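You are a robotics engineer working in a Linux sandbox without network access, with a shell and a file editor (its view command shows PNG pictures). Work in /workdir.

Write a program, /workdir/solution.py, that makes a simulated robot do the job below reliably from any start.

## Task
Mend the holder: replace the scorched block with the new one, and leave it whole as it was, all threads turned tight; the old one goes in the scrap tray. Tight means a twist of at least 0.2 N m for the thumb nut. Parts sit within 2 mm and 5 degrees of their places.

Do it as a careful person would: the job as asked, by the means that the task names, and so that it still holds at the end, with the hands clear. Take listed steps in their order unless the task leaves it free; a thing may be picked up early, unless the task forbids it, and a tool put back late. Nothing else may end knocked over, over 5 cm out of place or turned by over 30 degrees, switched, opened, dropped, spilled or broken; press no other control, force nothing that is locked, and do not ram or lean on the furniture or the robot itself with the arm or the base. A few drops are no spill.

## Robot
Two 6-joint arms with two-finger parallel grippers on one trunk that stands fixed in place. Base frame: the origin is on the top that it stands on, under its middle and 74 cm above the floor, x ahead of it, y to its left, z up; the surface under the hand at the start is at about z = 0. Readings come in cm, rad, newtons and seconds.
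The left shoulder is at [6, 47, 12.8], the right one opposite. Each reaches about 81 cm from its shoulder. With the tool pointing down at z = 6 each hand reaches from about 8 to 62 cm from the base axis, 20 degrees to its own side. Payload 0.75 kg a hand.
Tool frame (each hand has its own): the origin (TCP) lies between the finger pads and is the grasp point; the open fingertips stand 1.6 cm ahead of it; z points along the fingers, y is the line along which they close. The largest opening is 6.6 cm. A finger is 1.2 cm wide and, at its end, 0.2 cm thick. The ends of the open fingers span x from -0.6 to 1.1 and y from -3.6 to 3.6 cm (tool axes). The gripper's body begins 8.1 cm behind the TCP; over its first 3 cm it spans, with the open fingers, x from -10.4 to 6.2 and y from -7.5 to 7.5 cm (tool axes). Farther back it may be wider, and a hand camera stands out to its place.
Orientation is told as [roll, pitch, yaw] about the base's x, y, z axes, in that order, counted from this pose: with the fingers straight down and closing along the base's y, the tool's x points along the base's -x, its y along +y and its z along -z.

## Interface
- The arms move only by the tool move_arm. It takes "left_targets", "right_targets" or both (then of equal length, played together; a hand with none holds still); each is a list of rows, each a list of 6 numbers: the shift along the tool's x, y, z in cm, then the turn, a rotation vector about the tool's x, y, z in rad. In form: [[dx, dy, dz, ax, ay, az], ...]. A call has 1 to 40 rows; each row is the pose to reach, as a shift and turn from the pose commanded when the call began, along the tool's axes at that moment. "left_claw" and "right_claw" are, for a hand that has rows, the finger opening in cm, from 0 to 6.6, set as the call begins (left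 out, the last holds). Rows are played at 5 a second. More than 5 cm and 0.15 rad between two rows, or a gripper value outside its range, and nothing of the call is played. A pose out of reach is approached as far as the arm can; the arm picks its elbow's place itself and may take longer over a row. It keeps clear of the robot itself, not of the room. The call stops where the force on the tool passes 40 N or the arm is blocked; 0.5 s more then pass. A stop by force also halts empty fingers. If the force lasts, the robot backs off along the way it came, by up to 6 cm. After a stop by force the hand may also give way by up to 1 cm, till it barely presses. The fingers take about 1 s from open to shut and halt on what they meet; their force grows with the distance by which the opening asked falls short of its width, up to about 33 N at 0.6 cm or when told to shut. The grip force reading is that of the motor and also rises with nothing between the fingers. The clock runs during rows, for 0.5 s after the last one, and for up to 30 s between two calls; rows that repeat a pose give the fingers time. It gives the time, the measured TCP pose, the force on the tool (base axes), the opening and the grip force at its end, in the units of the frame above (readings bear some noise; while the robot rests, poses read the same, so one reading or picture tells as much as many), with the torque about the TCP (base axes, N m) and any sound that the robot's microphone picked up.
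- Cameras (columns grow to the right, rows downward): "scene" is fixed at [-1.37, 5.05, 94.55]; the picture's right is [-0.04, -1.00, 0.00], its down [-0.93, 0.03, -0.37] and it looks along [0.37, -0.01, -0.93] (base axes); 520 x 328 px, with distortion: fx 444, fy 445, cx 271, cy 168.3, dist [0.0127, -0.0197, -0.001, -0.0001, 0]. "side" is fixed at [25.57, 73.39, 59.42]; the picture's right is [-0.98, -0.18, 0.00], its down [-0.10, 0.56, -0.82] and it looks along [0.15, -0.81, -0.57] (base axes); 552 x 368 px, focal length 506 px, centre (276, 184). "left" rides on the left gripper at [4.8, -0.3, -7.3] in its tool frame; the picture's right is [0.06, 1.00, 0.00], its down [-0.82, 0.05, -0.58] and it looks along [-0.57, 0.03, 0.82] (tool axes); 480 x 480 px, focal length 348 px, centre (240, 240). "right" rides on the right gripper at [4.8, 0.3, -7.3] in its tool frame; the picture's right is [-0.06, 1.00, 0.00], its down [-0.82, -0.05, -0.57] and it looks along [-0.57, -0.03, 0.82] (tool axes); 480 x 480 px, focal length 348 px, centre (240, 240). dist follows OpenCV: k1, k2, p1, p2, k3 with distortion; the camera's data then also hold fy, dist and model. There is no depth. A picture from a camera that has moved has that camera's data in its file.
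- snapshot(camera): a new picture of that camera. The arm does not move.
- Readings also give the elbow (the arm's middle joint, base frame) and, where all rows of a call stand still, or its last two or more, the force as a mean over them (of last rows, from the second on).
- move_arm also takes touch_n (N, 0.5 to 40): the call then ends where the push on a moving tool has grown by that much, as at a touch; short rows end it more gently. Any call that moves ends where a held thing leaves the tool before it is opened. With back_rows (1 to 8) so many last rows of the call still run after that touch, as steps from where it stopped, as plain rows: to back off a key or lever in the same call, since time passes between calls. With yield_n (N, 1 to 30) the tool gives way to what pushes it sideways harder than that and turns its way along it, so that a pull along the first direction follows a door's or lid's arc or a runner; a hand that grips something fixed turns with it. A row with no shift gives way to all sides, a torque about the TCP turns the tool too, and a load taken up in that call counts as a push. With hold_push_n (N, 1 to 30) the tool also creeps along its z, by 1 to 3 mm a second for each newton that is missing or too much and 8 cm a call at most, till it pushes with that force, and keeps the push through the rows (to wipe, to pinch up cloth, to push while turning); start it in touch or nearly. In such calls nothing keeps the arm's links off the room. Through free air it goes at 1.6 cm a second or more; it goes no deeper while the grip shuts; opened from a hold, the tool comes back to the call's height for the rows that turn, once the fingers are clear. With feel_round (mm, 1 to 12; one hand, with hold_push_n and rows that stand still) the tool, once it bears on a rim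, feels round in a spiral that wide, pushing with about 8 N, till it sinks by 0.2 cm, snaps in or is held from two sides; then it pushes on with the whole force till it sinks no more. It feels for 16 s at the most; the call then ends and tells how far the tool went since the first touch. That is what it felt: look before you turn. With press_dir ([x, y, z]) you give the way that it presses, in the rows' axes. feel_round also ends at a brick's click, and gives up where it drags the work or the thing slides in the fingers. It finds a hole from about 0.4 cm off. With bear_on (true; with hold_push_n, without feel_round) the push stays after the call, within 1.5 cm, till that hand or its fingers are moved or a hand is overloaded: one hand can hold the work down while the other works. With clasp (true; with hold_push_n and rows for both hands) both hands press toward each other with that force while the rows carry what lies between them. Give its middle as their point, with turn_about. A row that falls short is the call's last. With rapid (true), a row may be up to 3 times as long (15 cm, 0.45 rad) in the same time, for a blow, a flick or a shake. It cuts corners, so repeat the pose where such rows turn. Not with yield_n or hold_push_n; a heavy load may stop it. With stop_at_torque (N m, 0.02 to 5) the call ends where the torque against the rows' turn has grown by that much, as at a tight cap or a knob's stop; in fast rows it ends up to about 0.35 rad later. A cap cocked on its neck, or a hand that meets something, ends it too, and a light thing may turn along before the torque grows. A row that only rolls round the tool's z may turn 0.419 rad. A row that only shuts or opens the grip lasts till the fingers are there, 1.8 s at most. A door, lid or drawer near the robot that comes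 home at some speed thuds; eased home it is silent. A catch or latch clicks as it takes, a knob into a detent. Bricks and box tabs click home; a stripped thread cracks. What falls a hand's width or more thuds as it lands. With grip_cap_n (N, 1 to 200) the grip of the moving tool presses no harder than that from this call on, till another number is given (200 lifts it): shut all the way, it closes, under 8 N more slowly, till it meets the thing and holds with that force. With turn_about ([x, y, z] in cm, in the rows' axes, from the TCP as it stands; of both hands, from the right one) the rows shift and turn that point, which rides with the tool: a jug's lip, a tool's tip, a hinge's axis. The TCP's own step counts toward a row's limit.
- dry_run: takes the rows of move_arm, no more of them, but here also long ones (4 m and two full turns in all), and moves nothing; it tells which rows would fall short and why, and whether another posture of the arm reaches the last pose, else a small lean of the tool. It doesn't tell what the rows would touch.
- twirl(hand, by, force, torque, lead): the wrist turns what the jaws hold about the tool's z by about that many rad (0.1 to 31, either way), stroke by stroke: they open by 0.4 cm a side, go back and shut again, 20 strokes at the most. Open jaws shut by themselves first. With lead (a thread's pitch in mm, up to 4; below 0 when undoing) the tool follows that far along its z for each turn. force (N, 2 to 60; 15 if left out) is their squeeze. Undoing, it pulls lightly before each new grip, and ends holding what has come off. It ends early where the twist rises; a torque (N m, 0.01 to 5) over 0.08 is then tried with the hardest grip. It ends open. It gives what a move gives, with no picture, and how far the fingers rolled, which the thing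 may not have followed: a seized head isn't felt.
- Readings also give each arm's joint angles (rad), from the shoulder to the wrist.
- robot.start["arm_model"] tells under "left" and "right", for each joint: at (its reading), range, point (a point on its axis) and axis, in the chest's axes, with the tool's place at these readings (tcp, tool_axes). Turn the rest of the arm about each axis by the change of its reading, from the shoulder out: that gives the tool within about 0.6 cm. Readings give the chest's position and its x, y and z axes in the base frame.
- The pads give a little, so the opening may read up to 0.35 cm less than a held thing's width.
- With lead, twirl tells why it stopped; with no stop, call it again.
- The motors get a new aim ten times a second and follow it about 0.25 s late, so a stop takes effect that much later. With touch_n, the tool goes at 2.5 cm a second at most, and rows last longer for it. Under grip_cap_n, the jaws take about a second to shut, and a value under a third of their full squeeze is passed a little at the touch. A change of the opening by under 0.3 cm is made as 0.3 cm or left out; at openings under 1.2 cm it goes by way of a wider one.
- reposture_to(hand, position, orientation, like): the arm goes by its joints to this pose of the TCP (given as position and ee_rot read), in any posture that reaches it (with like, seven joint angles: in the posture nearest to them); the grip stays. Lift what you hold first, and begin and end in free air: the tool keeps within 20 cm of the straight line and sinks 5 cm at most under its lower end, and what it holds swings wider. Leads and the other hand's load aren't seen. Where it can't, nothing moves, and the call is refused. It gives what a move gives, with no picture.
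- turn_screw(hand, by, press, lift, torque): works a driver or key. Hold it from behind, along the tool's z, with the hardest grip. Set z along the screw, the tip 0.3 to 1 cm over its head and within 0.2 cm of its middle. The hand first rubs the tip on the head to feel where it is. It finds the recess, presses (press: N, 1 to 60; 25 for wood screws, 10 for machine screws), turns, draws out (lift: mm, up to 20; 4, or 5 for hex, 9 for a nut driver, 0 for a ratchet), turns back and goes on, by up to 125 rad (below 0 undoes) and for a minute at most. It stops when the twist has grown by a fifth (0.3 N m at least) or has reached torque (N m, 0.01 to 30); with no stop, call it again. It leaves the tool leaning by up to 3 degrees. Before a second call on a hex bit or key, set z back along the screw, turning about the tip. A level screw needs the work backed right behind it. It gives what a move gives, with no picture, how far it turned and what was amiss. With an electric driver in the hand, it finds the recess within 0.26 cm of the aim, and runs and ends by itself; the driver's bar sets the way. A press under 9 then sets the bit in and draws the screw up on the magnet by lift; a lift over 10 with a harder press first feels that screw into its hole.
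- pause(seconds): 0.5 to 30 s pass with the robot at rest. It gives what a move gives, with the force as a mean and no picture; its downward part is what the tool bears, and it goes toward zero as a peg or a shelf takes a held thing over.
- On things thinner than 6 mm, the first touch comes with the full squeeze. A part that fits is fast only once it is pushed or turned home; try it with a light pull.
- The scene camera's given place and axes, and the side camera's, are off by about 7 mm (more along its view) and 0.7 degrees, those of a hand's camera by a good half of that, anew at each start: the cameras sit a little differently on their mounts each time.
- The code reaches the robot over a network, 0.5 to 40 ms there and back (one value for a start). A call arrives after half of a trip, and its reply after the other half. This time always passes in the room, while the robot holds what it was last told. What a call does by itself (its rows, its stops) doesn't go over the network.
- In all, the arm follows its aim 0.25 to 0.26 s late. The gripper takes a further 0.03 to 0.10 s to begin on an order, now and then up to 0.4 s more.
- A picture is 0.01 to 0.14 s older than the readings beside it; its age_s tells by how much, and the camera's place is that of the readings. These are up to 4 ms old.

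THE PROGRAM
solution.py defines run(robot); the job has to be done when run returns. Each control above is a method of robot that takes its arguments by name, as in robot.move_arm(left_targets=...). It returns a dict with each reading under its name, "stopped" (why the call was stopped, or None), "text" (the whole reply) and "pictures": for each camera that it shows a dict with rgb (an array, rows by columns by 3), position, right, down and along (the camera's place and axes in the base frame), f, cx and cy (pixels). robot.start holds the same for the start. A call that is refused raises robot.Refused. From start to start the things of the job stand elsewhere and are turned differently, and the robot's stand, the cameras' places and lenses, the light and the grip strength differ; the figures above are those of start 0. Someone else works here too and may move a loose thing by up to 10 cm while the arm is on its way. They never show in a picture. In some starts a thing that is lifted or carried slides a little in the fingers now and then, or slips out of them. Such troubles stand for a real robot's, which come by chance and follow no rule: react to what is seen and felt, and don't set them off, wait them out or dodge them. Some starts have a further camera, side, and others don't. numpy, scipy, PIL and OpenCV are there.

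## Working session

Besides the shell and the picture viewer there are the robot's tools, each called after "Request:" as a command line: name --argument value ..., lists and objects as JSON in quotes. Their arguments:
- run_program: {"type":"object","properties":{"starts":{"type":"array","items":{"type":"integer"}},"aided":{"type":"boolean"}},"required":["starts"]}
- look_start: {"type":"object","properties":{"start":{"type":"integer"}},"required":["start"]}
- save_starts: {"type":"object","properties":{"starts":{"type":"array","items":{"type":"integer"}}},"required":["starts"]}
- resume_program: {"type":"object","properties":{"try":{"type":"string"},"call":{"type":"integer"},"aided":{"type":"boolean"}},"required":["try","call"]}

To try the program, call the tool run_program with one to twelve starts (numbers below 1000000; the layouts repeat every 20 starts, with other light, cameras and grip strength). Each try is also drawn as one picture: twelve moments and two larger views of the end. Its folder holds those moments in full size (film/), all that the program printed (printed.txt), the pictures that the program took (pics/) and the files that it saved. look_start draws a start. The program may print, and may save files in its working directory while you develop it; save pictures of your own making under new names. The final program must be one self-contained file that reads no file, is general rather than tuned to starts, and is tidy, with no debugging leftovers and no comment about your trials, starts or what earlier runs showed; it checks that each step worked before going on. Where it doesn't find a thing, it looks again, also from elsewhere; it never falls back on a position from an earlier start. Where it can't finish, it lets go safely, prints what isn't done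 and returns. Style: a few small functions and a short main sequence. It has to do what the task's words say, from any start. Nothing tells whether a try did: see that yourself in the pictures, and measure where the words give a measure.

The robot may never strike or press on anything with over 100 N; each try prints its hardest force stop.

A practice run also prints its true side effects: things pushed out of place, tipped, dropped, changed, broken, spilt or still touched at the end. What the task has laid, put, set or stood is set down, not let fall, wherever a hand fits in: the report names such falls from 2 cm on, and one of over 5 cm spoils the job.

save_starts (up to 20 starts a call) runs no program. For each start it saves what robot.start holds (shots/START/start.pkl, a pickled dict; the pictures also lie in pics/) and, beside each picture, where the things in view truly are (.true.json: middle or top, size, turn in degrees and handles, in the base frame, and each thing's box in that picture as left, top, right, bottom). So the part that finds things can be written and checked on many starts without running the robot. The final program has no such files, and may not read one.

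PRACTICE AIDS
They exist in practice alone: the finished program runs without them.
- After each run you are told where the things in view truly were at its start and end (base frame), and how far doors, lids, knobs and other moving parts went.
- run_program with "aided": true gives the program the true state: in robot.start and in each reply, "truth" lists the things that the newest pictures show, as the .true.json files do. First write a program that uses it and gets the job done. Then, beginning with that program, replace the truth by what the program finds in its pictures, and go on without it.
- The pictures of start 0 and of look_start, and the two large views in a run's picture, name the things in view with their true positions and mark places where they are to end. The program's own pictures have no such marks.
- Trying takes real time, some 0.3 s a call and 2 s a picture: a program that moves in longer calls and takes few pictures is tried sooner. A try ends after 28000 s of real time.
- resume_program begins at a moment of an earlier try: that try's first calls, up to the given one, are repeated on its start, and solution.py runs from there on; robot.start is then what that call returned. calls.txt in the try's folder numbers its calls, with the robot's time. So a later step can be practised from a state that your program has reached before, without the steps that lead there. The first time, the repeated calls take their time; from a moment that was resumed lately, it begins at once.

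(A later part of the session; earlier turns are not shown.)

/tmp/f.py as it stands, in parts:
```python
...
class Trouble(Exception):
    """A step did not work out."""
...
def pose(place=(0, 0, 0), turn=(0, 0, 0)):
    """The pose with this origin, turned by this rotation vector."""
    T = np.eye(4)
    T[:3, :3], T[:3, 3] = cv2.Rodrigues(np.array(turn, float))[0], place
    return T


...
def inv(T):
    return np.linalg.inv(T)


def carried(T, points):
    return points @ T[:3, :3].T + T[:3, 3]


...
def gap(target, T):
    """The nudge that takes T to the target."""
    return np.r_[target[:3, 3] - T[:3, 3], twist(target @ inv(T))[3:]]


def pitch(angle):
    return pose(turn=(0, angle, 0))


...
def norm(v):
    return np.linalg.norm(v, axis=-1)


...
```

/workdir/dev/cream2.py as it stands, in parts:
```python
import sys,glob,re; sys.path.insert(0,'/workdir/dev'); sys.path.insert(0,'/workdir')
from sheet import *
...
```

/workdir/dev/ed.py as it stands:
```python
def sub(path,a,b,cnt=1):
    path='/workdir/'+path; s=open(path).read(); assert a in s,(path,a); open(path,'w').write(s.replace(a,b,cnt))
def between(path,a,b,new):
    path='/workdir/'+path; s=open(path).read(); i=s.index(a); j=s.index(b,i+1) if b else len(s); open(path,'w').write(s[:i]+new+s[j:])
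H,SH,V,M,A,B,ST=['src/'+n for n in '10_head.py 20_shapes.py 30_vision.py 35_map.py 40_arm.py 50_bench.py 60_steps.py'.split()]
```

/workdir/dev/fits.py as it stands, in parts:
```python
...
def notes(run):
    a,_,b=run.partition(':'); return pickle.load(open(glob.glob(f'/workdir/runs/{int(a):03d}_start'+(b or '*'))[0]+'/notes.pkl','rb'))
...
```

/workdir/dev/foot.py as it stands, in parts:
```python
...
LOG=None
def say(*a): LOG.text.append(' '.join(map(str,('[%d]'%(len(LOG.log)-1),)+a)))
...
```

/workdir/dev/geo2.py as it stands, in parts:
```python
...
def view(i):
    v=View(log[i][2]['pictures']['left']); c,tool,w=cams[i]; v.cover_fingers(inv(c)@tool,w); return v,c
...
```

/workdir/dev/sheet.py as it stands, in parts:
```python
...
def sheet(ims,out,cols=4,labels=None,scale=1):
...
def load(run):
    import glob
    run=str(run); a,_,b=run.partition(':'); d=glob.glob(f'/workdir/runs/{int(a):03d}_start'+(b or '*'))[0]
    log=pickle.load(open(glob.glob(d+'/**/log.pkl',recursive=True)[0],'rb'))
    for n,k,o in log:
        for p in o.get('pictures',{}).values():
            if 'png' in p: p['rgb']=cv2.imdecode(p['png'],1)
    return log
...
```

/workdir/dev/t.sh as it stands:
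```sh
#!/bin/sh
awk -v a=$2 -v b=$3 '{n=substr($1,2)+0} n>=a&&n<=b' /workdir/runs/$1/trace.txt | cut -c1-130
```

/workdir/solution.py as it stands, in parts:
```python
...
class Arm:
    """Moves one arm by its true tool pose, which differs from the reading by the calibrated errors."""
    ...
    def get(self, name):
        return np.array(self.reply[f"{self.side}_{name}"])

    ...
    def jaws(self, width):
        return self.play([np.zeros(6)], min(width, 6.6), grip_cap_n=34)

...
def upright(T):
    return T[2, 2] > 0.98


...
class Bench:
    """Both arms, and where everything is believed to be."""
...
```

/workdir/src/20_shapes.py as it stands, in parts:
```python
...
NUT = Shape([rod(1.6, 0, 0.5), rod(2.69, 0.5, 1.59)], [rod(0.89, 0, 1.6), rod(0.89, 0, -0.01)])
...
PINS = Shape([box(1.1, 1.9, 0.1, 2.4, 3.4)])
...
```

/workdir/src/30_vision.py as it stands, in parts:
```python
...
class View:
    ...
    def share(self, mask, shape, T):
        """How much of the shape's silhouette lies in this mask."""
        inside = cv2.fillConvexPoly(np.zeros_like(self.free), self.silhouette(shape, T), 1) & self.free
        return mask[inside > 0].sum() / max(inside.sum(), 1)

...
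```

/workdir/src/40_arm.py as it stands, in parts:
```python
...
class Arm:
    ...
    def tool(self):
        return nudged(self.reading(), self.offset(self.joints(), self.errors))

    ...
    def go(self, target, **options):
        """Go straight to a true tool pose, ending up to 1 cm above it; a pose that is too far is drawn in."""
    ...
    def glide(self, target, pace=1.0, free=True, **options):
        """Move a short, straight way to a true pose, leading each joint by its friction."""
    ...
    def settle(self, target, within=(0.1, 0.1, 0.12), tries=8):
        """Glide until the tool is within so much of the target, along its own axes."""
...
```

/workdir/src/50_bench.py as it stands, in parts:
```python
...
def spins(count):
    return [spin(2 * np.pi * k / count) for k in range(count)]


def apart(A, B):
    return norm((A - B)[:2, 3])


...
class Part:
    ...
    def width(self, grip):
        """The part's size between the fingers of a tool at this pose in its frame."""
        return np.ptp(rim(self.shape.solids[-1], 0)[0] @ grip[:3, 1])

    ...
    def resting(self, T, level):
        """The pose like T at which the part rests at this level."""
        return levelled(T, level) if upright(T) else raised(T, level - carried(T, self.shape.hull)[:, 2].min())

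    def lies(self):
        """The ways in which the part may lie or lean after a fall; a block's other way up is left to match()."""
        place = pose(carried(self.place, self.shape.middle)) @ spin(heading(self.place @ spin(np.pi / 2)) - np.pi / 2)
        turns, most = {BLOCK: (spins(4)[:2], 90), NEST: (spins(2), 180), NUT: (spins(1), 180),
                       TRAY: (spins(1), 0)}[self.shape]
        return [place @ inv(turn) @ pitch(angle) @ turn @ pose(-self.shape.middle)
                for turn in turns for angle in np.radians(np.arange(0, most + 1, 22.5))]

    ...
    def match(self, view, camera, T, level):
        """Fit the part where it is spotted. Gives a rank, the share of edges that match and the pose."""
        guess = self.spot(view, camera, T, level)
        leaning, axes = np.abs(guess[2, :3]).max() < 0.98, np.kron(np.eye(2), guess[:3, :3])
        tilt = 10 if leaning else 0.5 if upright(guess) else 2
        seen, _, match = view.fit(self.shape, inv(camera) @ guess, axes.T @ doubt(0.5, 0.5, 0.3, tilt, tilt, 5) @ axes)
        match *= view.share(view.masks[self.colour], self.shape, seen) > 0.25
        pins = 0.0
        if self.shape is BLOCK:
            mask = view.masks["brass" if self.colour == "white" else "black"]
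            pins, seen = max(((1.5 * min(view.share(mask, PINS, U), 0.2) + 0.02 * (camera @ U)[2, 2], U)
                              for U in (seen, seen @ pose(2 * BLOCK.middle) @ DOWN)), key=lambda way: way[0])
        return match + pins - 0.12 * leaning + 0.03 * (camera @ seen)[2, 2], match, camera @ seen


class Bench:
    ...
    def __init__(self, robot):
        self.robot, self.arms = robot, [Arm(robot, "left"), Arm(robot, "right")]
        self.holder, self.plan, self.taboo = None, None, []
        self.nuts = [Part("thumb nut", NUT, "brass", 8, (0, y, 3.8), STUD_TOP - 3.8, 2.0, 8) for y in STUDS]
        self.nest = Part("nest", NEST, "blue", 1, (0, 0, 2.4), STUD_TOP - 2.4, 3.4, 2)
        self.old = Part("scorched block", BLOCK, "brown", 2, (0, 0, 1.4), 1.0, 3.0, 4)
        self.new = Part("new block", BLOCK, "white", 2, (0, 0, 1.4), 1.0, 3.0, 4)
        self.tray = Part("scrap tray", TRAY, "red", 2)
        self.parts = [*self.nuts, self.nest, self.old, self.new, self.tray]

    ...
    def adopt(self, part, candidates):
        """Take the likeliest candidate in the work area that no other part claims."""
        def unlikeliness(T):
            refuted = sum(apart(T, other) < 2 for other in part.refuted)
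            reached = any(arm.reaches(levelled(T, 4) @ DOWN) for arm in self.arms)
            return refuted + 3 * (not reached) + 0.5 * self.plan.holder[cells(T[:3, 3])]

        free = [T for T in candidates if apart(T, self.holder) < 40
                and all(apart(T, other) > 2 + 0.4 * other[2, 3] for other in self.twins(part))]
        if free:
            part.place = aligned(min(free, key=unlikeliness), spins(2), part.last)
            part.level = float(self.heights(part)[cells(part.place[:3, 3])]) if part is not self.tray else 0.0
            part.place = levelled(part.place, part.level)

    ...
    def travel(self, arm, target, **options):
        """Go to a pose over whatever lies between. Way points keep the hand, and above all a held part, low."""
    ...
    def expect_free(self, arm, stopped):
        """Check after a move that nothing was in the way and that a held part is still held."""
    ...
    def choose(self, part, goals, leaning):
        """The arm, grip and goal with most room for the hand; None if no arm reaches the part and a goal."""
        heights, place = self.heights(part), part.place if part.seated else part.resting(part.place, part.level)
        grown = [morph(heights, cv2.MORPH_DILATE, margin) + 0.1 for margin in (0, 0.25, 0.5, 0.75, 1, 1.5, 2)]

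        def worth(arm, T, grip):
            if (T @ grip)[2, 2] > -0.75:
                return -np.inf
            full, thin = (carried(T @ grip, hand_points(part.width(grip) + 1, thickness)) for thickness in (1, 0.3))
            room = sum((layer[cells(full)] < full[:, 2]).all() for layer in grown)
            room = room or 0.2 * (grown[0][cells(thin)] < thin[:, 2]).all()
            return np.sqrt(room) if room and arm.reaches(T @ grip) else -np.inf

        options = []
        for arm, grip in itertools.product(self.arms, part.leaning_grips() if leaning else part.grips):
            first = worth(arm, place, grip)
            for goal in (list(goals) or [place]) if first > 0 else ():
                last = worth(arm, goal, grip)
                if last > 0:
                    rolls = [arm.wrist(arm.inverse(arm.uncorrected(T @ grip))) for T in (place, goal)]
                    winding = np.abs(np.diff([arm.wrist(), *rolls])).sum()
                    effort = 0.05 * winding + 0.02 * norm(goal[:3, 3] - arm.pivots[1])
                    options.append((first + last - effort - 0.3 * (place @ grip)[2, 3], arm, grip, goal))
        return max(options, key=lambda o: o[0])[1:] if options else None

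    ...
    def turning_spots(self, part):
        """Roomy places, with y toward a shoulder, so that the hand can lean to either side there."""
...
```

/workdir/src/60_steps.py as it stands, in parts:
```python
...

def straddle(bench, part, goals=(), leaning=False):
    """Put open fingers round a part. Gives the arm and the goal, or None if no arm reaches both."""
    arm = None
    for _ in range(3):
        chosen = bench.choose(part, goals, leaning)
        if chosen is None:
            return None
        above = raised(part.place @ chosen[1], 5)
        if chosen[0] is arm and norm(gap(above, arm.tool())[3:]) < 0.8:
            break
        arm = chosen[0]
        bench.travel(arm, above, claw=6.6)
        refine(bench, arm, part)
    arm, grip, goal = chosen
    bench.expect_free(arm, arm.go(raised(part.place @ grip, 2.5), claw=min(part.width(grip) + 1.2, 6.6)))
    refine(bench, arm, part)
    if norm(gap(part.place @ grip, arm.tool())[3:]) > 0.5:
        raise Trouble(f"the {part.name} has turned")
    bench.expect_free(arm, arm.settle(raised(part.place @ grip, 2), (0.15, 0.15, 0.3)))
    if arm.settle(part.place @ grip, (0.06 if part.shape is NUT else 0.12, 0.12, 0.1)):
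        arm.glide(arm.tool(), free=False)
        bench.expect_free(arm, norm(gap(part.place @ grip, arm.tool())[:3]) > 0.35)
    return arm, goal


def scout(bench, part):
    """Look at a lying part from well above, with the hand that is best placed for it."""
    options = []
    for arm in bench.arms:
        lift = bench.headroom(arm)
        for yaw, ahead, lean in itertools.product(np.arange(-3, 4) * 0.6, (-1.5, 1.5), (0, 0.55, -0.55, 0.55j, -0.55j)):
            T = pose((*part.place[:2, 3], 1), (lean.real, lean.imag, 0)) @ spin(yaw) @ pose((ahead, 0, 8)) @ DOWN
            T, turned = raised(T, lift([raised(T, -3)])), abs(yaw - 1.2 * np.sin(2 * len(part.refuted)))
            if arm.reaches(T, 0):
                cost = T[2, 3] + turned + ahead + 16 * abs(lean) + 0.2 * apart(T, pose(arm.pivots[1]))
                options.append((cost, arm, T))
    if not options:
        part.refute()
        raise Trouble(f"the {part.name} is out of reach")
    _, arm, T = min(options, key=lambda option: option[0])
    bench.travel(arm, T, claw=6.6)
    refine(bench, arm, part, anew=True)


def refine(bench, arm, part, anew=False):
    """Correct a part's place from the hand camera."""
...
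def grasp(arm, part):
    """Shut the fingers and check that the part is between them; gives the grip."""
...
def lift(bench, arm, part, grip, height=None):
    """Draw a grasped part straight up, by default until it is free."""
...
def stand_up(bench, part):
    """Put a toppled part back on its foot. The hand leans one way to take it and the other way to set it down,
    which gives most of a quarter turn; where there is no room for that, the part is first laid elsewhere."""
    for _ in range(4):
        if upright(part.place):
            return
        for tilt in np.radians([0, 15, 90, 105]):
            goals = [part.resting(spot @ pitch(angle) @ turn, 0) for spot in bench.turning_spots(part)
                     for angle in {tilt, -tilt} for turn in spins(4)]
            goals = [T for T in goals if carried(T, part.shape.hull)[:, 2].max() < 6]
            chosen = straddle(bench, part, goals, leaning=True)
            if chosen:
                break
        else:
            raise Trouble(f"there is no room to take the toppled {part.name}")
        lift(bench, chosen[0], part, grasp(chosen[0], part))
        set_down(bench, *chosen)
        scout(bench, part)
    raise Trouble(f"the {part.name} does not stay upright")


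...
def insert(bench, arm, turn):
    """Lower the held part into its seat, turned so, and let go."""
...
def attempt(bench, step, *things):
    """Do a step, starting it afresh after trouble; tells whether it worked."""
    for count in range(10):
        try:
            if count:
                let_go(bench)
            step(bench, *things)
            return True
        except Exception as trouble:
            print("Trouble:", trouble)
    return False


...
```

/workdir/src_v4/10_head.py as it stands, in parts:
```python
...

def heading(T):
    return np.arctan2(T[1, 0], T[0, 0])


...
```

View /workdir/view/a.png

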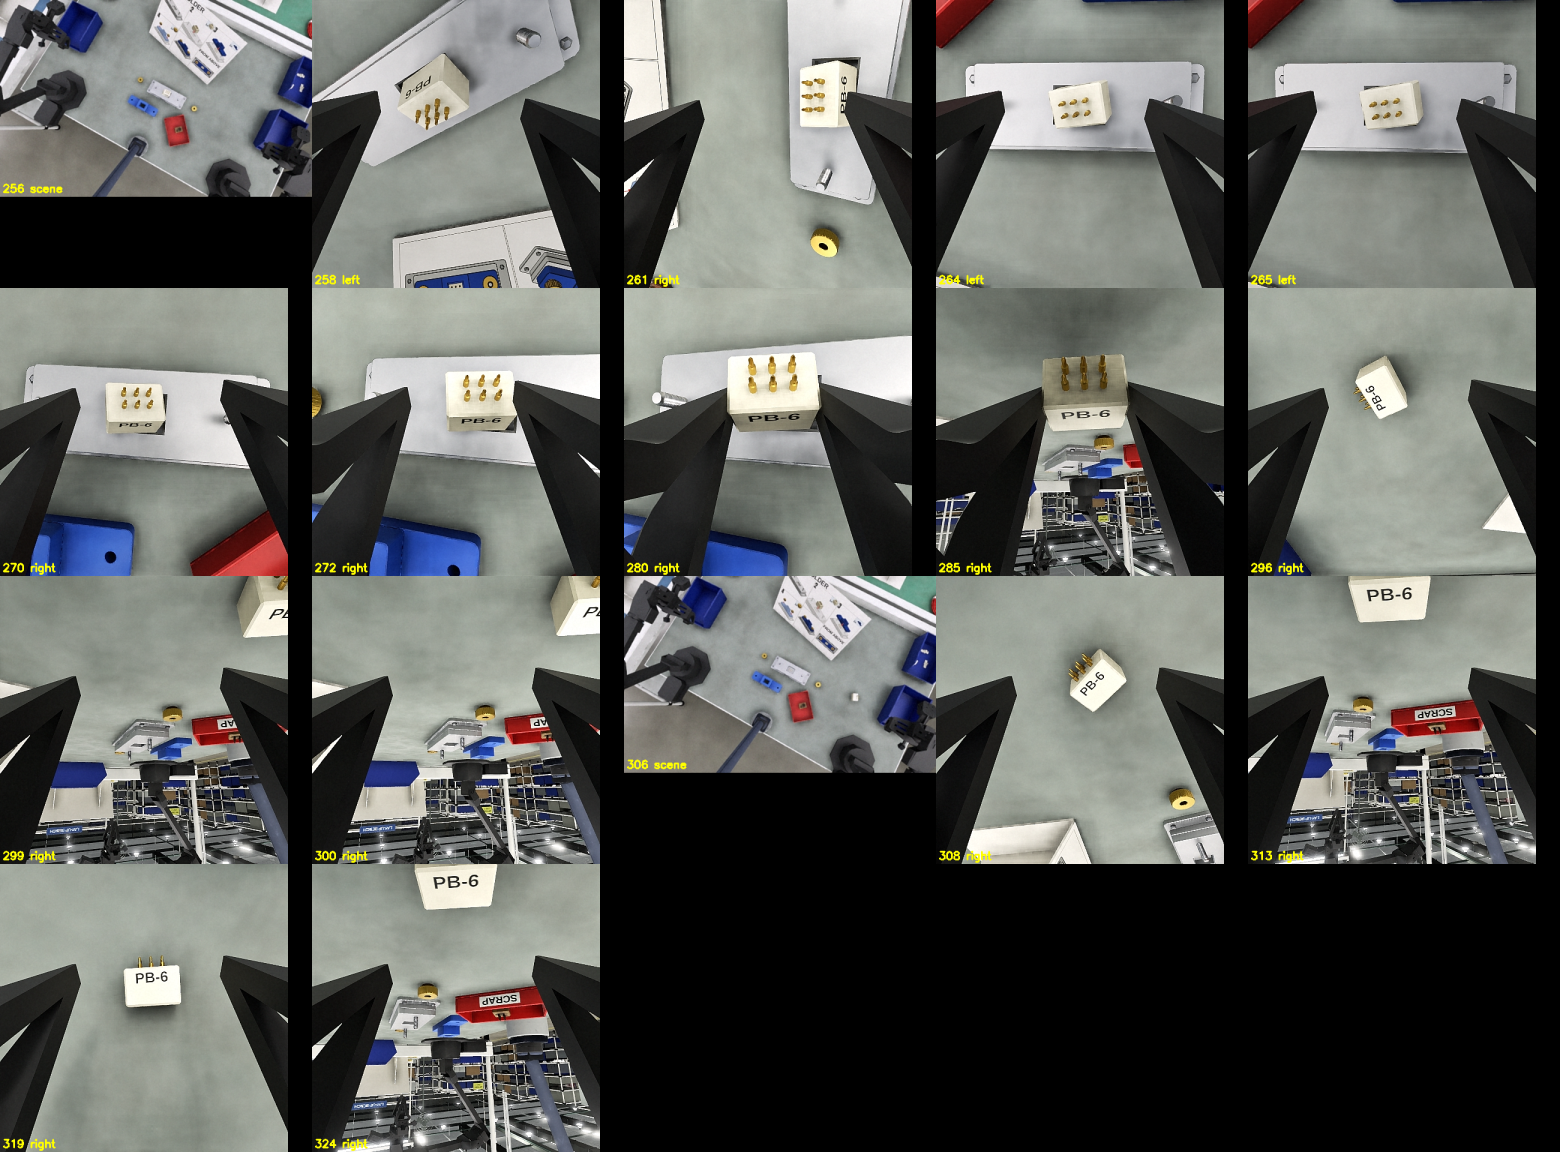

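```bash
cd /workdir && cat > /tmp/e.py <<'EOF'
import sys; sys.path.insert(0,'/workdir/dev')
from ed import *
between(ST,"def straddle(","def scout(",'''def straddle(bench, part, *choices, leaning=False):
    """Put open fingers round a part, with an arm that also reaches a goal in the first list of choices that allows it.

    Gives the arm and the goal, or None if no arm does.
    """
    arm = None
    for _ in range(5):
        chosen = next(filter(None, (bench.choose(part, goals, leaning) for goals in choices or [()])), None)
        if chosen is None:
            return None
        if chosen[0] is arm and norm(gap(part.place @ chosen[1], arm.tool())[3:]) < 0.8:
            close_in(bench, arm, part, chosen[1])
            return arm, chosen[2]
        arm = chosen[0]
        bench.travel(arm, backed(part.place @ chosen[1], 5), claw=6.6)
        refine(bench, arm, part)
    raise Trouble(f"the pictures disagree on how the {part.name} lies")


def close_in(bench, arm, part, grip):
    """Bring the open fingers to a grip, with a last look on the way."""
    bench.expect_free(arm, arm.go(backed(part.place @ grip, 2.5), claw=min(part.width(grip) + 1.2, 6.6)))
    refine(bench, arm, part)
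    target = part.place @ grip
    if norm(gap(target, arm.tool())[3:]) > 0.5:
        raise Trouble(f"the {part.name} has turned")
    bench.expect_free(arm, arm.settle(backed(target, 2), (0.15, 0.15, 0.3)))
    if arm.settle(target, (0.06 if part.shape is NUT else 0.12, 0.12, 0.1)):
        arm.glide(arm.tool(), free=False)
        bench.expect_free(arm, norm(gap(target, arm.tool())[:3]) > 0.35)


''')
sub(H,'''def heading(T):''','''def backed(T, distance):
    return T @ pose((0, 0, -distance))


def heading(T):''')
between(ST,"        for tilt in np.radians([0, 15, 90, 105]):","        lift(bench, chosen[0], part, grasp(chosen[0], part))\n        set_down",'''        spots = bench.turning_spots(part)
        choices = [part.laid(spots, tilt) for tilt in np.radians([0, 15, 90, 105])]
        chosen = straddle(bench, part, *filter(None, choices), leaning=True)
        if chosen is None:
            raise Trouble(f"there is no room to take the toppled {part.name}")
''')
sub(B,'''    def lies(self):''','''    def laid(self, spots, tilt):
        """Poses at which the part lies low on the table at these spots, tipped to either side by this angle."""
        poses = [self.resting(spot @ pitch(angle) @ turn, 0) for spot in spots for angle in {tilt, -tilt} for turn in spins(4)]
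        return [T for T in poses if carried(T, self.shape.hull)[:, 2].max() < 6]

    def lies(self):''')
sub(B,'''        poses = [self.resting(spot @ pitch(angle) @ turn, 0) for spot in spots for angle in {tilt, -tilt} for turn in spins(4)]
''','''        poses = [self.resting(spot @ pitch(angle) @ turn, 0)
                 for spot in spots for angle in {tilt, -tilt} for turn in spins(4)]
''')
sub(B,'''            pins, seen = max(((1.5 * min(view.share(mask, PINS, U), 0.2) + 0.02 * (camera @ U)[2, 2], U)
''','''            up = (inv(camera) @ self.place)[:3, 2]
            pins, seen = max(((1.5 * min(view.share(mask, PINS, U), 0.2) + 0.02 * U[:3, 2] @ up, U)
''')
sub(B,"self.holder, self.plan, self.taboo = None, None, []","self.holder, self.plan, self.taboo, self.setbacks = None, None, [], 0")
sub(B,'''                    options.append((first + last - effort - 0.3 * (place @ grip)[2, 3], arm, grip, goal))
''','''                    change = 0.1 * self.setbacks * np.cos(heading(place @ grip) - 2.4 * self.setbacks)
                    options.append((first + last - effort + change - 0.3 * (place @ grip)[2, 3], arm, grip, goal))
''')
sub(B,'''        """The arm, grip and goal with most room for the hand; None if no arm reaches the part and a goal."""
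''','''        """The arm, grip and goal with most room for the hand; None if no arm reaches the part and a goal.

        After each setback, another heading of the hand is favoured.
        """
''')
sub(B,"apart(T, self.holder) < 40","apart(T, self.holder) < 45")
sub(ST,"np.sin(2 * len(part.refuted))","np.sin(2 * bench.setbacks)")
sub(ST,'''    for count in range(10):
        try:
            if count:
''','''    for bench.setbacks in range(10):
        try:
            if bench.setbacks:
''')
sub(ST,'''    for bench.setbacks in range(10):
        try:
            if bench.setbacks:
''','''    for count in range(10):
        bench.setbacks = count
        try:
            if count:
''')
EOF
python3 /tmp/e.py && ./mk.sh && sed -n '/^def stand_up/,/^def release/p' src/60_steps.py; awk 'length>120{print FILENAME":"FNR": "$0}' src/*.py; python3 -c "import solution"
```

```text
def stand_up(bench, part):
    """Put a toppled part back on its foot. The hand leans one way to take it and the other way to set it down,
    which gives most of a quarter turn; where there is no room for that, the part is first laid elsewhere."""
    for _ in range(4):
        if upright(part.place):
            return
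        spots = bench.turning_spots(part)
        choices = [part.laid(spots, tilt) for tilt in np.radians([0, 15, 90, 105])]
        chosen = straddle(bench, part, *filter(None, choices), leaning=True)
        if chosen is None:
            raise Trouble(f"there is no room to take the toppled {part.name}")
        lift(bench, chosen[0], part, grasp(chosen[0], part))
        set_down(bench, *chosen)
        scout(bench, part)
    raise Trouble(f"the {part.name} does not stay upright")


def pick(bench, part, goals=()):
    """Pick a part up with an arm that reaches one of the goals; if need be, it is first moved to a better place."""
    for _ in range(3):
        if not part.seated:
            scout(bench, part)
            stand_up(bench, part)
        chosen = straddle(bench, part, goals)
        if chosen:
            lift(bench, chosen[0], part, grasp(chosen[0], part))
            return chosen
        arm, _ = straddle(bench, part) or straddle(bench, part, leaning=True) or (None, None)
        if arm is None:
            break
        lift(bench, arm, part, grasp(arm, part))
        users = [user for user in bench.arms if any(user.reaches(goal @ grip) for goal in goals for grip in part.grips)]
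        park(bench, arm, users[:1])
    raise Trouble(f"the {part.name} is out of reach")


def release(arm, place):
```

```bash
cd /workdir && cat > dev/drop2.py <<'EOF'

# ======== development only: open the fingers at random while a part is carried
RNG=None; DROPS=[]
_play=Arm.play
def _play2(s,rows,claw=None,**o):
    global RNG
    RNG=RNG or np.random.default_rng(int(abs(LOG.start['left_position'][0]*100+LOG.start['right_position'][1]*1e4+LOG.start['pictures']['scene']['position'][0]*1e5)))
    rows=np.array(rows,float)
    if s.part and claw is None and norm(rows[-1,:3])>0.5 and DROPS.count(s.part)<2 and (s.tool()@inv(s.grip))[2,3]>0.8:
        near=apart(s.tool(),BENCH[0].holder)<10
        hit=np.flatnonzero(RNG.random(len(rows))<(0.035 if near else 0.008))
        if len(hit):
            DROPS.append(s.part); _play(s,rows[:hit[0]+1],**o); s.jaws(s.get('width')+1.2); say('DROP',s.part.name,(inv(BENCH[0].holder)@s.tool()@inv(s.grip))[:3,3])
            part=s.part; part.last,part.place,s.part=s.tool()@inv(s.grip),None,None
            raise Trouble('dropped '+part.name)
    return _play(s,rows,claw,**o)
Arm.play=_play2
BENCH=[]; _init=Bench.__init__
def _init2(s,r): _init(s,r); BENCH.append(s)
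Bench.__init__=_init2
_sight=Bench.sight
def _sight2(s,arm,part,anew):
    ok=_sight(s,arm,part,anew)
    if ok and (not upright(part.place) or part.level>0.45) or not ok:
        T=[t for t in LOG.log[-1][2].get('truth',[]) if 'centre' in t and np.hypot(*(np.array(t['centre'][:2])-part.place[:2,3]))<4]
        say('  true',[(t['centre'],t['tilt']) for t in T])
    return ok
Bench.sight=_sight2
EOF
cat src/[1-6]*.py dev/foot.py dev/drop2.py > solution.py; python3 -c "import solution"
```

```text
(no output)
```

Request:
run_program --starts '[0,1,2,3,7,10,12,18]' --aided true

```text
start 0: the program ran to its end; ended at 887 s after 481 calls; force stops 0; side effects: none; picture: runs/027_start0/film.png
truly, at the start (base frame, cm): block middle [38.4, 3.7, 1.7], turned -133.0 degrees; connector nest middle [29.5, 10.0, 4.2], turned -90.0 degrees; thumb nut middle [29.5, 16.4, 4.6], turned -90.0 degrees; thumb nut middle [29.5, 3.6, 4.6], turned -90.0 degrees; scorched block middle [29.5, 10.0, 3.1], turned -90.0 degrees; scrap tray top [32.6, -14.4, 0.4], turned -105.0 degrees; scrap tray middle [32.6, -14.4, 1.4], turned -105.0 degrees; test holder leaflet middle [63.0, 9.6, 13.3], turned -101.0 degrees; parts bin middle [37.0, -47.0, 5.0], turned -92.0 degrees
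truly, at the end (base frame, cm): block middle [29.5, 10.0, 3.1], turned -90.0 degrees; connector nest middle [20.3, 11.1, 1.8], turned -101.0 degrees; thumb nut middle [29.1, 20.9, 1.2], turned 178.0 degrees; thumb nut middle [19.4, 4.2, 0.8], turned -175.0 degrees; scorched block middle [31.7, -13.6, 2.1], turned -105.0 degrees; scrap tray top [32.6, -14.4, 0.4], turned -105.0 degrees; parts bin middle [37.0, -47.0, 5.0], turned -92.0 degrees; parts bin middle [37.0, 66.0, 5.0], turned -88.0 degrees; scrap tray middle [32.6, -14.4, 1.4], turned -105.0 degrees
[123] Trouble: dropped thumb nut
[192] Trouble: dropped thumb nut
[209] Trouble: dropped nest
[234] Trouble: dropped nest
[251] Trouble: dropped scorched block
[342] Trouble: dropped new block
[362] Trouble: dropped new block
[370] Trouble: there is no room to take the toppled new block
[407] Trouble: there is no room to take the toppled nest
[416] Trouble: there is no room to take the toppled nest
[424] Trouble: there is no room to take the toppled nest
[431] Trouble: there is no room to take the toppled nest
[439] Trouble: there is no room to take the toppled nest
[447] Trouble: there is no room to take the toppled nest
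[454] Trouble: there is no room to take the toppled nest
[462] Trouble: there is no room to take the toppled nest
[470] Trouble: there is no room to take the toppled nest
[477] Trouble: there is no room to take the toppled nest
Not done: fit the nest; screw the thumb nuts on tight; check the result

start 1: the program ran to its end; ended at 1304 s after 697 calls; force stops 0; side effects: none; picture: runs/027_start1/film.png
truly, at the start (base frame, cm): block middle [31.6, 12.4, 1.7], turned -45.0 degrees; connector nest middle [24.5, 5.0, 4.2], turned -90.0 degrees; thumb nut middle [24.5, 11.4, 4.6], turned -90.0 degrees; thumb nut middle [24.5, -1.4, 4.6], turned -90.0 degrees; scorched block middle [24.5, 5.0, 3.1], turned -90.0 degrees; scrap tray top [32.9, -17.2, 0.4], turned -105.0 degrees; scrap tray middle [32.9, -17.2, 1.4], turned -105.0 degrees; test holder leaflet middle [56.0, -1.1, 13.3], turned -89.0 degrees
truly, at the end (base frame, cm): block middle [34.3, 36.7, 1.3], turned 157.0 degrees; connector nest middle [18.5, 8.7, 1.8], turned -90.0 degrees; thumb nut middle [24.9, 20.9, 0.8], turned -175.0 degrees; thumb nut middle [34.0, -1.8, 0.8], turned -171.0 degrees; scorched block middle [33.4, -17.1, 2.1], turned -15.0 degrees; scrap tray top [32.9, -17.2, 0.4], turned -105.0 degrees; parts bin middle [32.0, -52.0, 5.0], turned -92.0 degrees; parts bin middle [32.9, 62.4, 5.0], turned -86.0 degrees; scrap tray middle [32.9, -17.2, 1.4], turned -105.0 degrees; harness clip middle [58.9, -49.6, 1.2], turned -20.0 degrees; parts bin middle [61.0, -52.0, 5.0], turned -88.0 degrees; harness clip middle [61.1, -54.8, 1.2], turned 10.0 degrees
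[206] Trouble: dropped nest
[227] Trouble: dropped scorched block
[246] Trouble: the hand met something on its way
[281] Trouble: the hand met something on its way
[302] Trouble: the scorched block is not where it was
[360] Trouble: dropped new block
[411] Trouble: dropped new block
[419] Trouble: the new block is not where it was
[436] Trouble: there is no room to take the toppled new block
[447] Trouble: the new block is not where it was
[455] Trouble: the new block is not where it was
[492] Trouble: the new block does not show in the fingers
[494] While setting down: the new block does not show in the fingers
[496] While setting down: the new block does not show in the fingers
[498] While setting down: the new block does not show in the fingers
[547] Trouble: the hand met something on its way
[680] Trouble: the new block does not stay upright
[693] Trouble: the hand met something on its way
Not done: fit the new block; fit the nest; screw the thumb nuts on tight; check the result

start 2: the program ran to its end; ended at 1679 s after 985 calls; force stops 0; side effects: none; picture: runs/027_start2/film.png
truly, at the start (base frame, cm): block middle [37.4, 5.9, 1.7], turned 168.0 degrees; connector nest middle [29.5, 5.0, 4.2], turned -90.0 degrees; thumb nut middle [29.5, 11.4, 4.6], turned -90.0 degrees; thumb nut middle [29.5, -1.4, 4.6], turned -90.0 degrees; scorched block middle [29.5, 5.0, 3.1], turned -90.0 degrees; scrap tray top [29.6, -13.3, 0.4], turned 176.0 degrees; scrap tray middle [29.6, -13.3, 1.4], turned 176.0 degrees; test holder leaflet middle [59.4, -1.1, 13.3], turned -104.0 degrees; parts bin middle [37.0, -52.0, 5.0], turned -92.0 degrees
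truly, at the end (base frame, cm): block middle [29.5, 5.0, 3.1], turned 90.0 degrees; connector nest middle [29.5, 4.9, 4.2], turned -90.0 degrees; thumb nut middle [29.5, 11.4, 4.6], turned -140.0 degrees; thumb nut middle [29.5, -1.4, 5.3], turned 113.0 degrees; scorched block middle [28.4, -12.8, 2.1], turned -4.0 degrees; scrap tray top [29.6, -13.3, 0.4], turned 176.0 degrees; parts bin middle [37.0, -52.0, 5.0], turned -92.0 degrees; parts bin middle [36.9, 61.9, 5.0], turned -89.0 degrees; scrap tray middle [29.6, -13.3, 1.4], turned 176.0 degrees
[248] Trouble: dropped scorched block
[306] Trouble: dropped scorched block
[318] Trouble: the scorched block has turned
[452] Trouble: the nest slipped out of the fingers
[484] Trouble: dropped nest
[508] Trouble: dropped nest
[605] Trouble: dropped thumb nut
[630] Trouble: dropped thumb nut
[659] Trouble: the thumb nut is stuck
[688] Trouble: the thumb nut is stuck
[715] Trouble: the thumb nut is stuck
[745] Trouble: the thumb nut is stuck
[772] Trouble: the thumb nut is stuck
[798] Trouble: the thumb nut is stuck
[825] Trouble: the thumb nut is stuck
[852] Trouble: the thumb nut is stuck
[876] Trouble: dropped thumb nut
Not done: screw the thumb nuts on tight; check the result

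start 3: the program ran to its end; ended at 641 s after 281 calls; force stops 0; side effects: none; picture: runs/027_start3/film.png
truly, at the start (base frame, cm): block middle [39.1, 8.4, 1.7], turned -36.0 degrees; connector nest middle [29.5, 15.0, 4.2], turned -90.0 degrees; thumb nut middle [29.5, 21.4, 4.6], turned -90.0 degrees; thumb nut middle [29.5, 8.6, 4.6], turned -90.0 degrees; scorched block middle [29.5, 15.0, 3.1], turned -90.0 degrees; scrap tray top [25.3, -6.9, 0.4], turned -70.0 degrees; scrap tray middle [25.3, -6.9, 1.4], turned -70.0 degrees; test holder leaflet middle [59.1, 2.6, 13.3], turned -79.0 degrees; parts bin middle [37.0, -42.0, 5.0], turned -92.0 degrees
truly, at the end (base frame, cm): block middle [39.1, 8.4, 1.7], turned -36.0 degrees; connector nest middle [29.5, 15.0, 4.2], turned -90.0 degrees; thumb nut middle [20.3, 21.1, 0.8], turned -169.0 degrees; thumb nut middle [28.4, 11.0, 5.1], turned -86.0 degrees; scorched block middle [29.5, 15.0, 3.1], turned -90.0 degrees; scrap tray top [25.3, -6.9, 0.4], turned -70.0 degrees; parts bin middle [37.0, -42.0, 5.0], turned -92.0 degrees; parts bin middle [37.0, 71.0, 5.0], turned -88.0 degrees
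[112] Trouble: dropped thumb nut
[125] Trouble: there is no room to take the toppled thumb nut
[135] Trouble: there is no room to take the toppled thumb nut
[149] Trouble: there is no room to take the toppled thumb nut
[156] Trouble: there is no room to take the toppled thumb nut
[162] Trouble: there is no room to take the toppled thumb nut
[167] Trouble: there is no room to take the toppled thumb nut
[178] Trouble: there is no room to take the toppled thumb nut
[185] Trouble: there is no room to take the toppled thumb nut
[198] Trouble: there is no room to take the toppled thumb nut
Not done: take off the thumb nuts; take off the nest; scrap the scorched block; fit the new block; fit the nest; screw the thumb nuts on tight; check the result

start 7: the program ran to its end; ended at 606 s after 364 calls; force stops 0; side effects: none; picture: runs/027_start7/film.png
truly, at the start (base frame, cm): block middle [35.9, -10.7, 1.7], turned 126.0 degrees; connector nest middle [29.5, 0.0, 4.2], turned -90.0 degrees; thumb nut middle [29.5, 6.4, 4.6], turned -90.0 degrees; thumb nut middle [29.5, -6.4, 4.6], turned -90.0 degrees; scorched block middle [29.5, 0.0, 3.1], turned -90.0 degrees; scrap tray top [15.7, -13.1, 0.4], turned 40.0 degrees; test holder leaflet middle [58.8, 1.8, 13.3], turned -105.0 degrees; scrap tray middle [15.7, -13.1, 1.4], turned 40.0 degrees; parts bin middle [37.0, -57.0, 5.0], turned -92.0 degrees
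truly, at the end (base frame, cm): block middle [31.1, 0.3, 3.7], turned 94.0 degrees; connector nest middle [40.0, 5.1, 1.8], turned -90.0 degrees; thumb nut middle [17.6, 5.7, 1.4], turned -93.0 degrees; thumb nut middle [29.2, -16.3, 0.8], turned -170.0 degrees; scorched block middle [15.6, -12.8, 2.1], turned -50.0 degrees; scrap tray top [15.7, -13.1, 0.4], turned 40.0 degrees; parts bin middle [37.0, 56.0, 5.0], turned -88.0 degrees; parts bin middle [37.0, -57.0, 5.0], turned -92.0 degrees; scrap tray middle [15.7, -13.1, 1.4], turned 40.0 degrees
[167] Trouble: dropped thumb nut
[252] Trouble: dropped new block
[279] Trouble: dropped new block
[289] Trouble: the new block is not where it was
[303] Trouble: the new block is not where it was
[314] Trouble: the new block is not where it was
[322] Trouble: the new block is not where it was
[333] Trouble: the new block is not where it was
[344] Trouble: the new block is not where it was
[352] Trouble: the new block is not where it was
[360] Trouble: the new block is not where it was
Not done: fit the new block; fit the nest; screw the thumb nuts on tight; check the result

start 10: the program ran to its end; ended at 1449 s after 781 calls; force stops 0; side effects: none; picture: runs/027_start10/film.png
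truly, at the start (base frame, cm): block middle [22.3, 12.2, 1.7], turned -73.0 degrees; connector nest middle [24.5, 0.0, 4.2], turned -90.0 degrees; thumb nut middle [24.5, 6.4, 4.6], turned -90.0 degrees; thumb nut middle [24.5, -6.4, 4.6], turned -90.0 degrees; scorched block middle [24.5, 0.0, 3.1], turned -90.0 degrees; scrap tray top [21.8, -26.9, 0.4], turned -77.0 degrees; test holder leaflet middle [55.9, 11.0, 13.3], turned -94.0 degrees; scrap tray middle [21.8, -26.9, 1.4], turned -77.0 degrees; parts bin middle [32.0, -57.0, 5.0], turned -92.0 degrees
truly, at the end (base frame, cm): block middle [24.5, 0.0, 3.1], turned -90.0 degrees; connector nest middle [24.4, 0.0, 4.2], turned -90.0 degrees; thumb nut middle [24.5, 6.4, 4.6], turned 42.0 degrees; thumb nut middle [24.5, -6.4, 4.6], turned -41.0 degrees; scorched block middle [21.9, -26.7, 2.1], turned -77.0 degrees; scrap tray top [21.8, -26.9, 0.4], turned -77.0 degrees; parts bin middle [32.0, 56.0, 5.0], turned -88.0 degrees; parts bin middle [32.0, -57.0, 5.0], turned -92.0 degrees; scrap tray middle [21.8, -26.9, 1.4], turned -77.0 degrees; harness clip middle [58.9, -54.6, 1.2], turned -20.0 degrees; parts bin middle [61.0, -57.0, 5.0], turned -88.0 degrees; harness clip middle [61.1, -59.8, 1.2], turned 10.0 degrees
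[208] Trouble: dropped nest
[263] Trouble: dropped scorched block
[382] Trouble: dropped new block
[482] Trouble: dropped thumb nut
[513] Trouble: dropped thumb nut
[527] Trouble: the thumb nut has turned
[539] Trouble: the thumb nut has turned
[546] Trouble: there is no room to take the toppled thumb nut
[559] Trouble: the thumb nut has turned
[571] Trouble: the thumb nut has turned
The holder is mended.

start 12: the program ran to its end; ended at 568 s after 314 calls; force stops 0; side effects: none; picture: runs/027_start12/film.png
truly, at the start (base frame, cm): block middle [37.3, 18.1, 1.7], turned 98.0 degrees; connector nest middle [29.5, 0.0, 4.2], turned -90.0 degrees; thumb nut middle [29.5, 6.4, 4.6], turned -90.0 degrees; thumb nut middle [29.5, -6.4, 4.6], turned -90.0 degrees; scorched block middle [29.5, 0.0, 3.1], turned -90.0 degrees; scrap tray top [27.3, -23.5, 0.4], turned -94.0 degrees; scrap tray middle [27.3, -23.5, 1.4], turned -94.0 degrees; test holder leaflet middle [60.6, -4.4, 13.3], turned -91.0 degrees
truly, at the end (base frame, cm): block middle [37.3, 18.1, 1.7], turned 98.0 degrees; connector nest middle [19.0, 3.4, 1.8], turned -90.0 degrees; thumb nut middle [38.9, 6.8, 0.8], turned -165.0 degrees; thumb nut middle [39.3, -6.2, 0.8], turned -169.0 degrees; scorched block middle [31.5, -12.2, 1.8], turned 108.0 degrees; scrap tray top [27.3, -23.6, 0.4], turned -94.0 degrees; parts bin middle [37.0, -57.0, 5.0], turned -92.0 degrees; parts bin middle [37.0, 56.0, 5.0], turned -88.0 degrees; scrap tray middle [27.3, -23.6, 1.4], turned -94.0 degrees; harness clip middle [63.9, -54.6, 1.2], turned -20.0 degrees
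[237] Trouble: dropped scorched block
[244] Trouble: the scorched block is not where it was
[252] Trouble: the scorched block is not where it was
[261] Trouble: the scorched block is not where it was
[268] Trouble: the scorched block is not where it was
[276] Trouble: the scorched block is not where it was
[285] Trouble: the scorched block is not where it was
[293] Trouble: the scorched block is not where it was
[301] Trouble: the scorched block is not where it was
[309] Trouble: the scorched block is not where it was
Not done: scrap the scorched block; fit the new block; fit the nest; screw the thumb nuts on tight; check the result

start 18: the program ran to its end; ended at 923 s after 501 calls; force stops 0; side effects: none; picture: runs/027_start18/film.png
truly, at the start (base frame, cm): block middle [32.5, 1.4, 1.7], turned 97.0 degrees; connector nest middle [24.5, 0.0, 4.2], turned -90.0 degrees; thumb nut middle [24.5, 6.4, 4.6], turned -90.0 degrees; thumb nut middle [24.5, -6.4, 4.6], turned -90.0 degrees; scorched block middle [24.5, 0.0, 3.1], turned -90.0 degrees; scrap tray top [22.9, -23.8, 0.4], turned -98.0 degrees; test holder leaflet middle [51.8, 7.5, 13.3], turned -108.0 degrees; scrap tray middle [22.9, -23.8, 1.4], turned -98.0 degrees; parts bin middle [32.0, -57.0, 5.0], turned -92.0 degrees
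truly, at the end (base frame, cm): block middle [24.6, 3.7, 3.7], turned 114.0 degrees; connector nest middle [14.2, 10.7, 1.8], turned -90.0 degrees; thumb nut middle [24.4, 15.8, 0.8], turned -173.0 degrees; thumb nut middle [15.1, -9.6, 0.8], turned -171.0 degrees; scorched block middle [23.1, -23.7, 2.1], turned 82.0 degrees; scrap tray top [22.9, -23.8, 0.4], turned -98.0 degrees; parts bin middle [32.0, 56.0, 5.0], turned -88.0 degrees; parts bin middle [32.0, -57.0, 5.0], turned -92.0 degrees; scrap tray middle [22.9, -23.8, 1.4], turned -98.0 degrees; harness clip middle [58.9, -54.6, 1.2], turned -20.0 degrees; parts bin middle [61.0, -57.0, 5.0], turned -88.0 degrees; harness clip middle [61.1, -59.8, 1.2], turned 10.0 degrees
[197] Trouble: dropped thumb nut
[219] Trouble: dropped nest
[277] Trouble: dropped scorched block
[285] Trouble: the scorched block is not where it was
[307] Trouble: the fingers missed the scorched block
[401] Trouble: dropped new block
[412] Trouble: the hand met something on its way
[430] Trouble: the hand met something on its way
[441] Trouble: the hand met something on its way
[465] Trouble: the fingers missed the new block
[476] Trouble: the new block is not where it was
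[483] Trouble: there is no room to take the toppled new block
[491] Trouble: there is no room to take the toppled new block
[496] Trouble: there is no room to take the toppled new block
[500] Trouble: there is no room to take the toppled new block
Not done: fit the new block; fit the nest; screw the thumb nuts on tight; check the result
```

```bash
cd /workdir && cat > dev/pics.py <<'EOF'
import sys; sys.path.insert(0,'/workdir/dev')
from fits import *
ims=[];lab=[]
for arg in sys.argv[1:]:   # RUN:START/lo-hi or /call,call : pictures with the sight fit
    run,calls=arg.split('/'); log=load(run); N=notes(run)
    cs=range(int(calls.split('-')[0]),int(calls.split('-')[1])+1) if '-' in calls else map(int,calls.split(','))
    for c in cs:
        P=log[c][2].get('pictures',{})
        if log[c][0]!='snapshot' or 'scene' in P: continue
        rgb=list(P.values())[0]['rgb'].copy(); F=[n for n in N if n[1]==c]
        if F:
            n=max(F,key=lambda n:(n[0]=="sight",n[3])); m=np.median(n[2],0); x,y=np.clip(np.int32(m)-100,0,280)
            rgb=cv2.resize(rgb[y:y+200,x:x+200],None,fx=1.6,fy=1.6,interpolation=cv2.INTER_CUBIC)
            for p in (n[2]+0.5-(x,y))*1.6: cv2.circle(rgb,tuple(np.int32(p).tolist()),1,(255,0,255),-1)
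        else: rgb=cv2.resize(rgb,(320,320),interpolation=cv2.INTER_AREA)
        ims.append(rgb); lab.append('%s %d'%(run.split(':')[1],c))
sheet(ims,'/workdir/view/a.png',min(5,len(ims)),lab)
EOF
f() { echo "--- $1"; dev/t.sh 027_start$1 $2 $3 | grep -v "> " ; }; f 0 360 420; f 3 112 150; f 7 279 315; f 12 237 262; python3 dev/pics.py 27:0/400-416 27:3/113-149 27:7/280-304 27:12/238-253
```

```text
--- 0
[362] DROP new block [-0.05  0.05  1.89]
[362] TROUBLE dropped new block
[370]  sight new block 0.68 0.67 tilt 86 | 0.56 0.63 tilt 23 | [61.86 30.59  1.38] cpu 3
[370]   true []
[370] TROUBLE there is no room to take the toppled new block
[374]  sight new block 1.09 0.74 tilt 0 | 0.87 0.64 tilt 18 | [31.99  9.81  2.59] cpu 7
[374]   true [([29.5, 10.0, 3.1], 0)]
[377]  sight new block 1.33 0.98 tilt 0 | [32.    9.76  2.54] cpu 0
[377]   true [([29.5, 10.0, 3.1], 0)]
[379]  sight new block 1.32 0.97 tilt 0 | [31.98  9.79  2.61] cpu 0
[379]   true [([29.5, 10.0, 3.1], 0)]
[385] held 0.9 [ 0.05 -0.    2.97] [ 0.2 -0.1]
[389] held 0.9 [0.05 0.   2.99] [ 0.2 -0.1]
[389]  fit Shape 0.96 [-0.1 -0.2  0.4 -0.1 -0.  -0.1]
[393] press 0.79 [ 0.5  0.5 -7.9  0.  -0.1  0.1] [ 0.3 -0.7  1.2]
[394] press 0.22 [ 0.4  0.6 -2.2  0.1 -0.   0.1] [-1.1 -0.1  1.3]
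[395] press -0.06 [ 0.6  0.4  0.6  0.  -0.1  0.1] [0.5 0.  1.4]
[399]  fit Shape 0.97 [-0.3 -0.3  0.3  0.1  0.1 -0.1]
[400]  fit Shape 0.9 [ 0.  -0.1 -0.4  0.1 -0.   0.1]
[407]  sight nest 0.77 0.80 tilt 180 | 0.45 0.59 tilt 116 | [22.82 10.79  1.12] cpu 6
[407]   true [([20.3, 11.1, 1.8], 180)]
[407] TROUBLE there is no room to take the toppled nest
[416]  sight nest 0.97 1.00 tilt 180 | 0.67 0.67 tilt 98 | [22.79 10.75  1.18] cpu 6
[416]   true [([20.3, 11.1, 1.8], 180)]
[416] TROUBLE there is no room to take the toppled nest
--- 3
[112] DROP thumb nut [ 0.03 -6.24  5.93]
[112] TROUBLE dropped thumb nut
[122]  sight thumb nut 0.79 0.79 tilt 90 | 0.46 0.55 tilt 20 | [27.73  9.5   7.22] cpu 10
[122]   true [([28.4, 11.0, 5.1], 90)]
[124]  sight thumb nut 0.34 0.34 tilt 90 | [25.82 10.    7.23] cpu 0
[124]   true [([28.4, 11.0, 5.1], 90)]
[125]  sight thumb nut 0.80 0.80 tilt 89 | 0.51 0.62 tilt 60 | [28.21 10.27  5.16] cpu 11
[125]   true [([28.4, 11.0, 5.1], 90)]
[125] TROUBLE there is no room to take the toppled thumb nut
[131]  sight thumb nut 0.69 0.69 tilt 90 | 0.61 0.75 tilt 112 | [27.73 10.76  7.57] cpu 11
[131]   true [([28.4, 11.0, 5.1], 90)]
[134]  sight thumb nut 0.00 0.00 tilt 86 | [28.31 12.11  7.42] cpu 0
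[134]   true [([28.4, 11.0, 5.1], 90)]
[135]  sight thumb nut 0.81 0.81 tilt 89 | 0.51 0.48 tilt 0 | [28.02 10.26  5.09] cpu 11
[135]   true [([28.4, 11.0, 5.1], 90)]
[135] TROUBLE there is no room to take the toppled thumb nut
[142]  sight thumb nut 0.73 0.73 tilt 90 | 0.52 0.49 tilt 0 | [27.67  9.39  7.17] cpu 12
[142]   true [([28.4, 11.0, 5.1], 90)]
[148]  sight thumb nut 0.42 0.42 tilt 89 | [28.59 10.79  7.28] cpu 0
[148]   true [([28.4, 11.0, 5.1], 90)]
[149]  sight thumb nut 0.85 0.85 tilt 90 | 0.50 0.47 tilt 0 | [28.15 10.28  5.1 ] cpu 13
[149]   true [([28.4, 11.0, 5.1], 90)]
[149] TROUBLE there is no room to take the toppled thumb nut
--- 7
[279] DROP new block [ 0.   -0.06  5.33]
[279] TROUBLE dropped new block
[289]  sight new block 0.05 0.00 tilt 0 | 0.00 0.00 tilt 88 | [54.16  7.89  5.22] cpu 3
[289]   true []
[289] TROUBLE the new block is not where it was
[303]  sight new block 0.05 0.00 tilt 0 | 0.00 0.00 tilt 90 | [60.88 22.54  1.24] cpu 3
[303]   true []
[303] TROUBLE the new block is not where it was
[314]  sight new block 0.05 0.00 tilt 0 | 0.00 0.00 tilt 90 | [61.54 22.75  1.23] cpu 3
[314]   true []
[314] TROUBLE the new block is not where it was
--- 12
[237] DROP scorched block [-0.85 -9.09  6.35]
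[237] TROUBLE dropped scorched block
[244]  sight scorched block 0.30 0.00 tilt 89 | 0.25 0.00 tilt 180 | [ 30.7  -12.37   1.82] cpu 7
[244]   true [([31.5, -12.2, 1.8], 90)]
[244] TROUBLE the scorched block is not where it was
[252]  sight scorched block 0.30 0.00 tilt 90 | 0.25 0.00 tilt 180 | [ 30.58 -12.11   1.78] cpu 6
[252]   true [([31.5, -12.2, 1.8], 90)]
[252] TROUBLE the scorched block is not where it was
[261]  sight scorched block 0.30 0.00 tilt 90 | 0.21 0.00 tilt 180 | [29.71 -8.98  1.71] cpu 6
[261]   true [([31.5, -12.2, 1.8], 90)]
[261] TROUBLE the scorched block is not where it was
```

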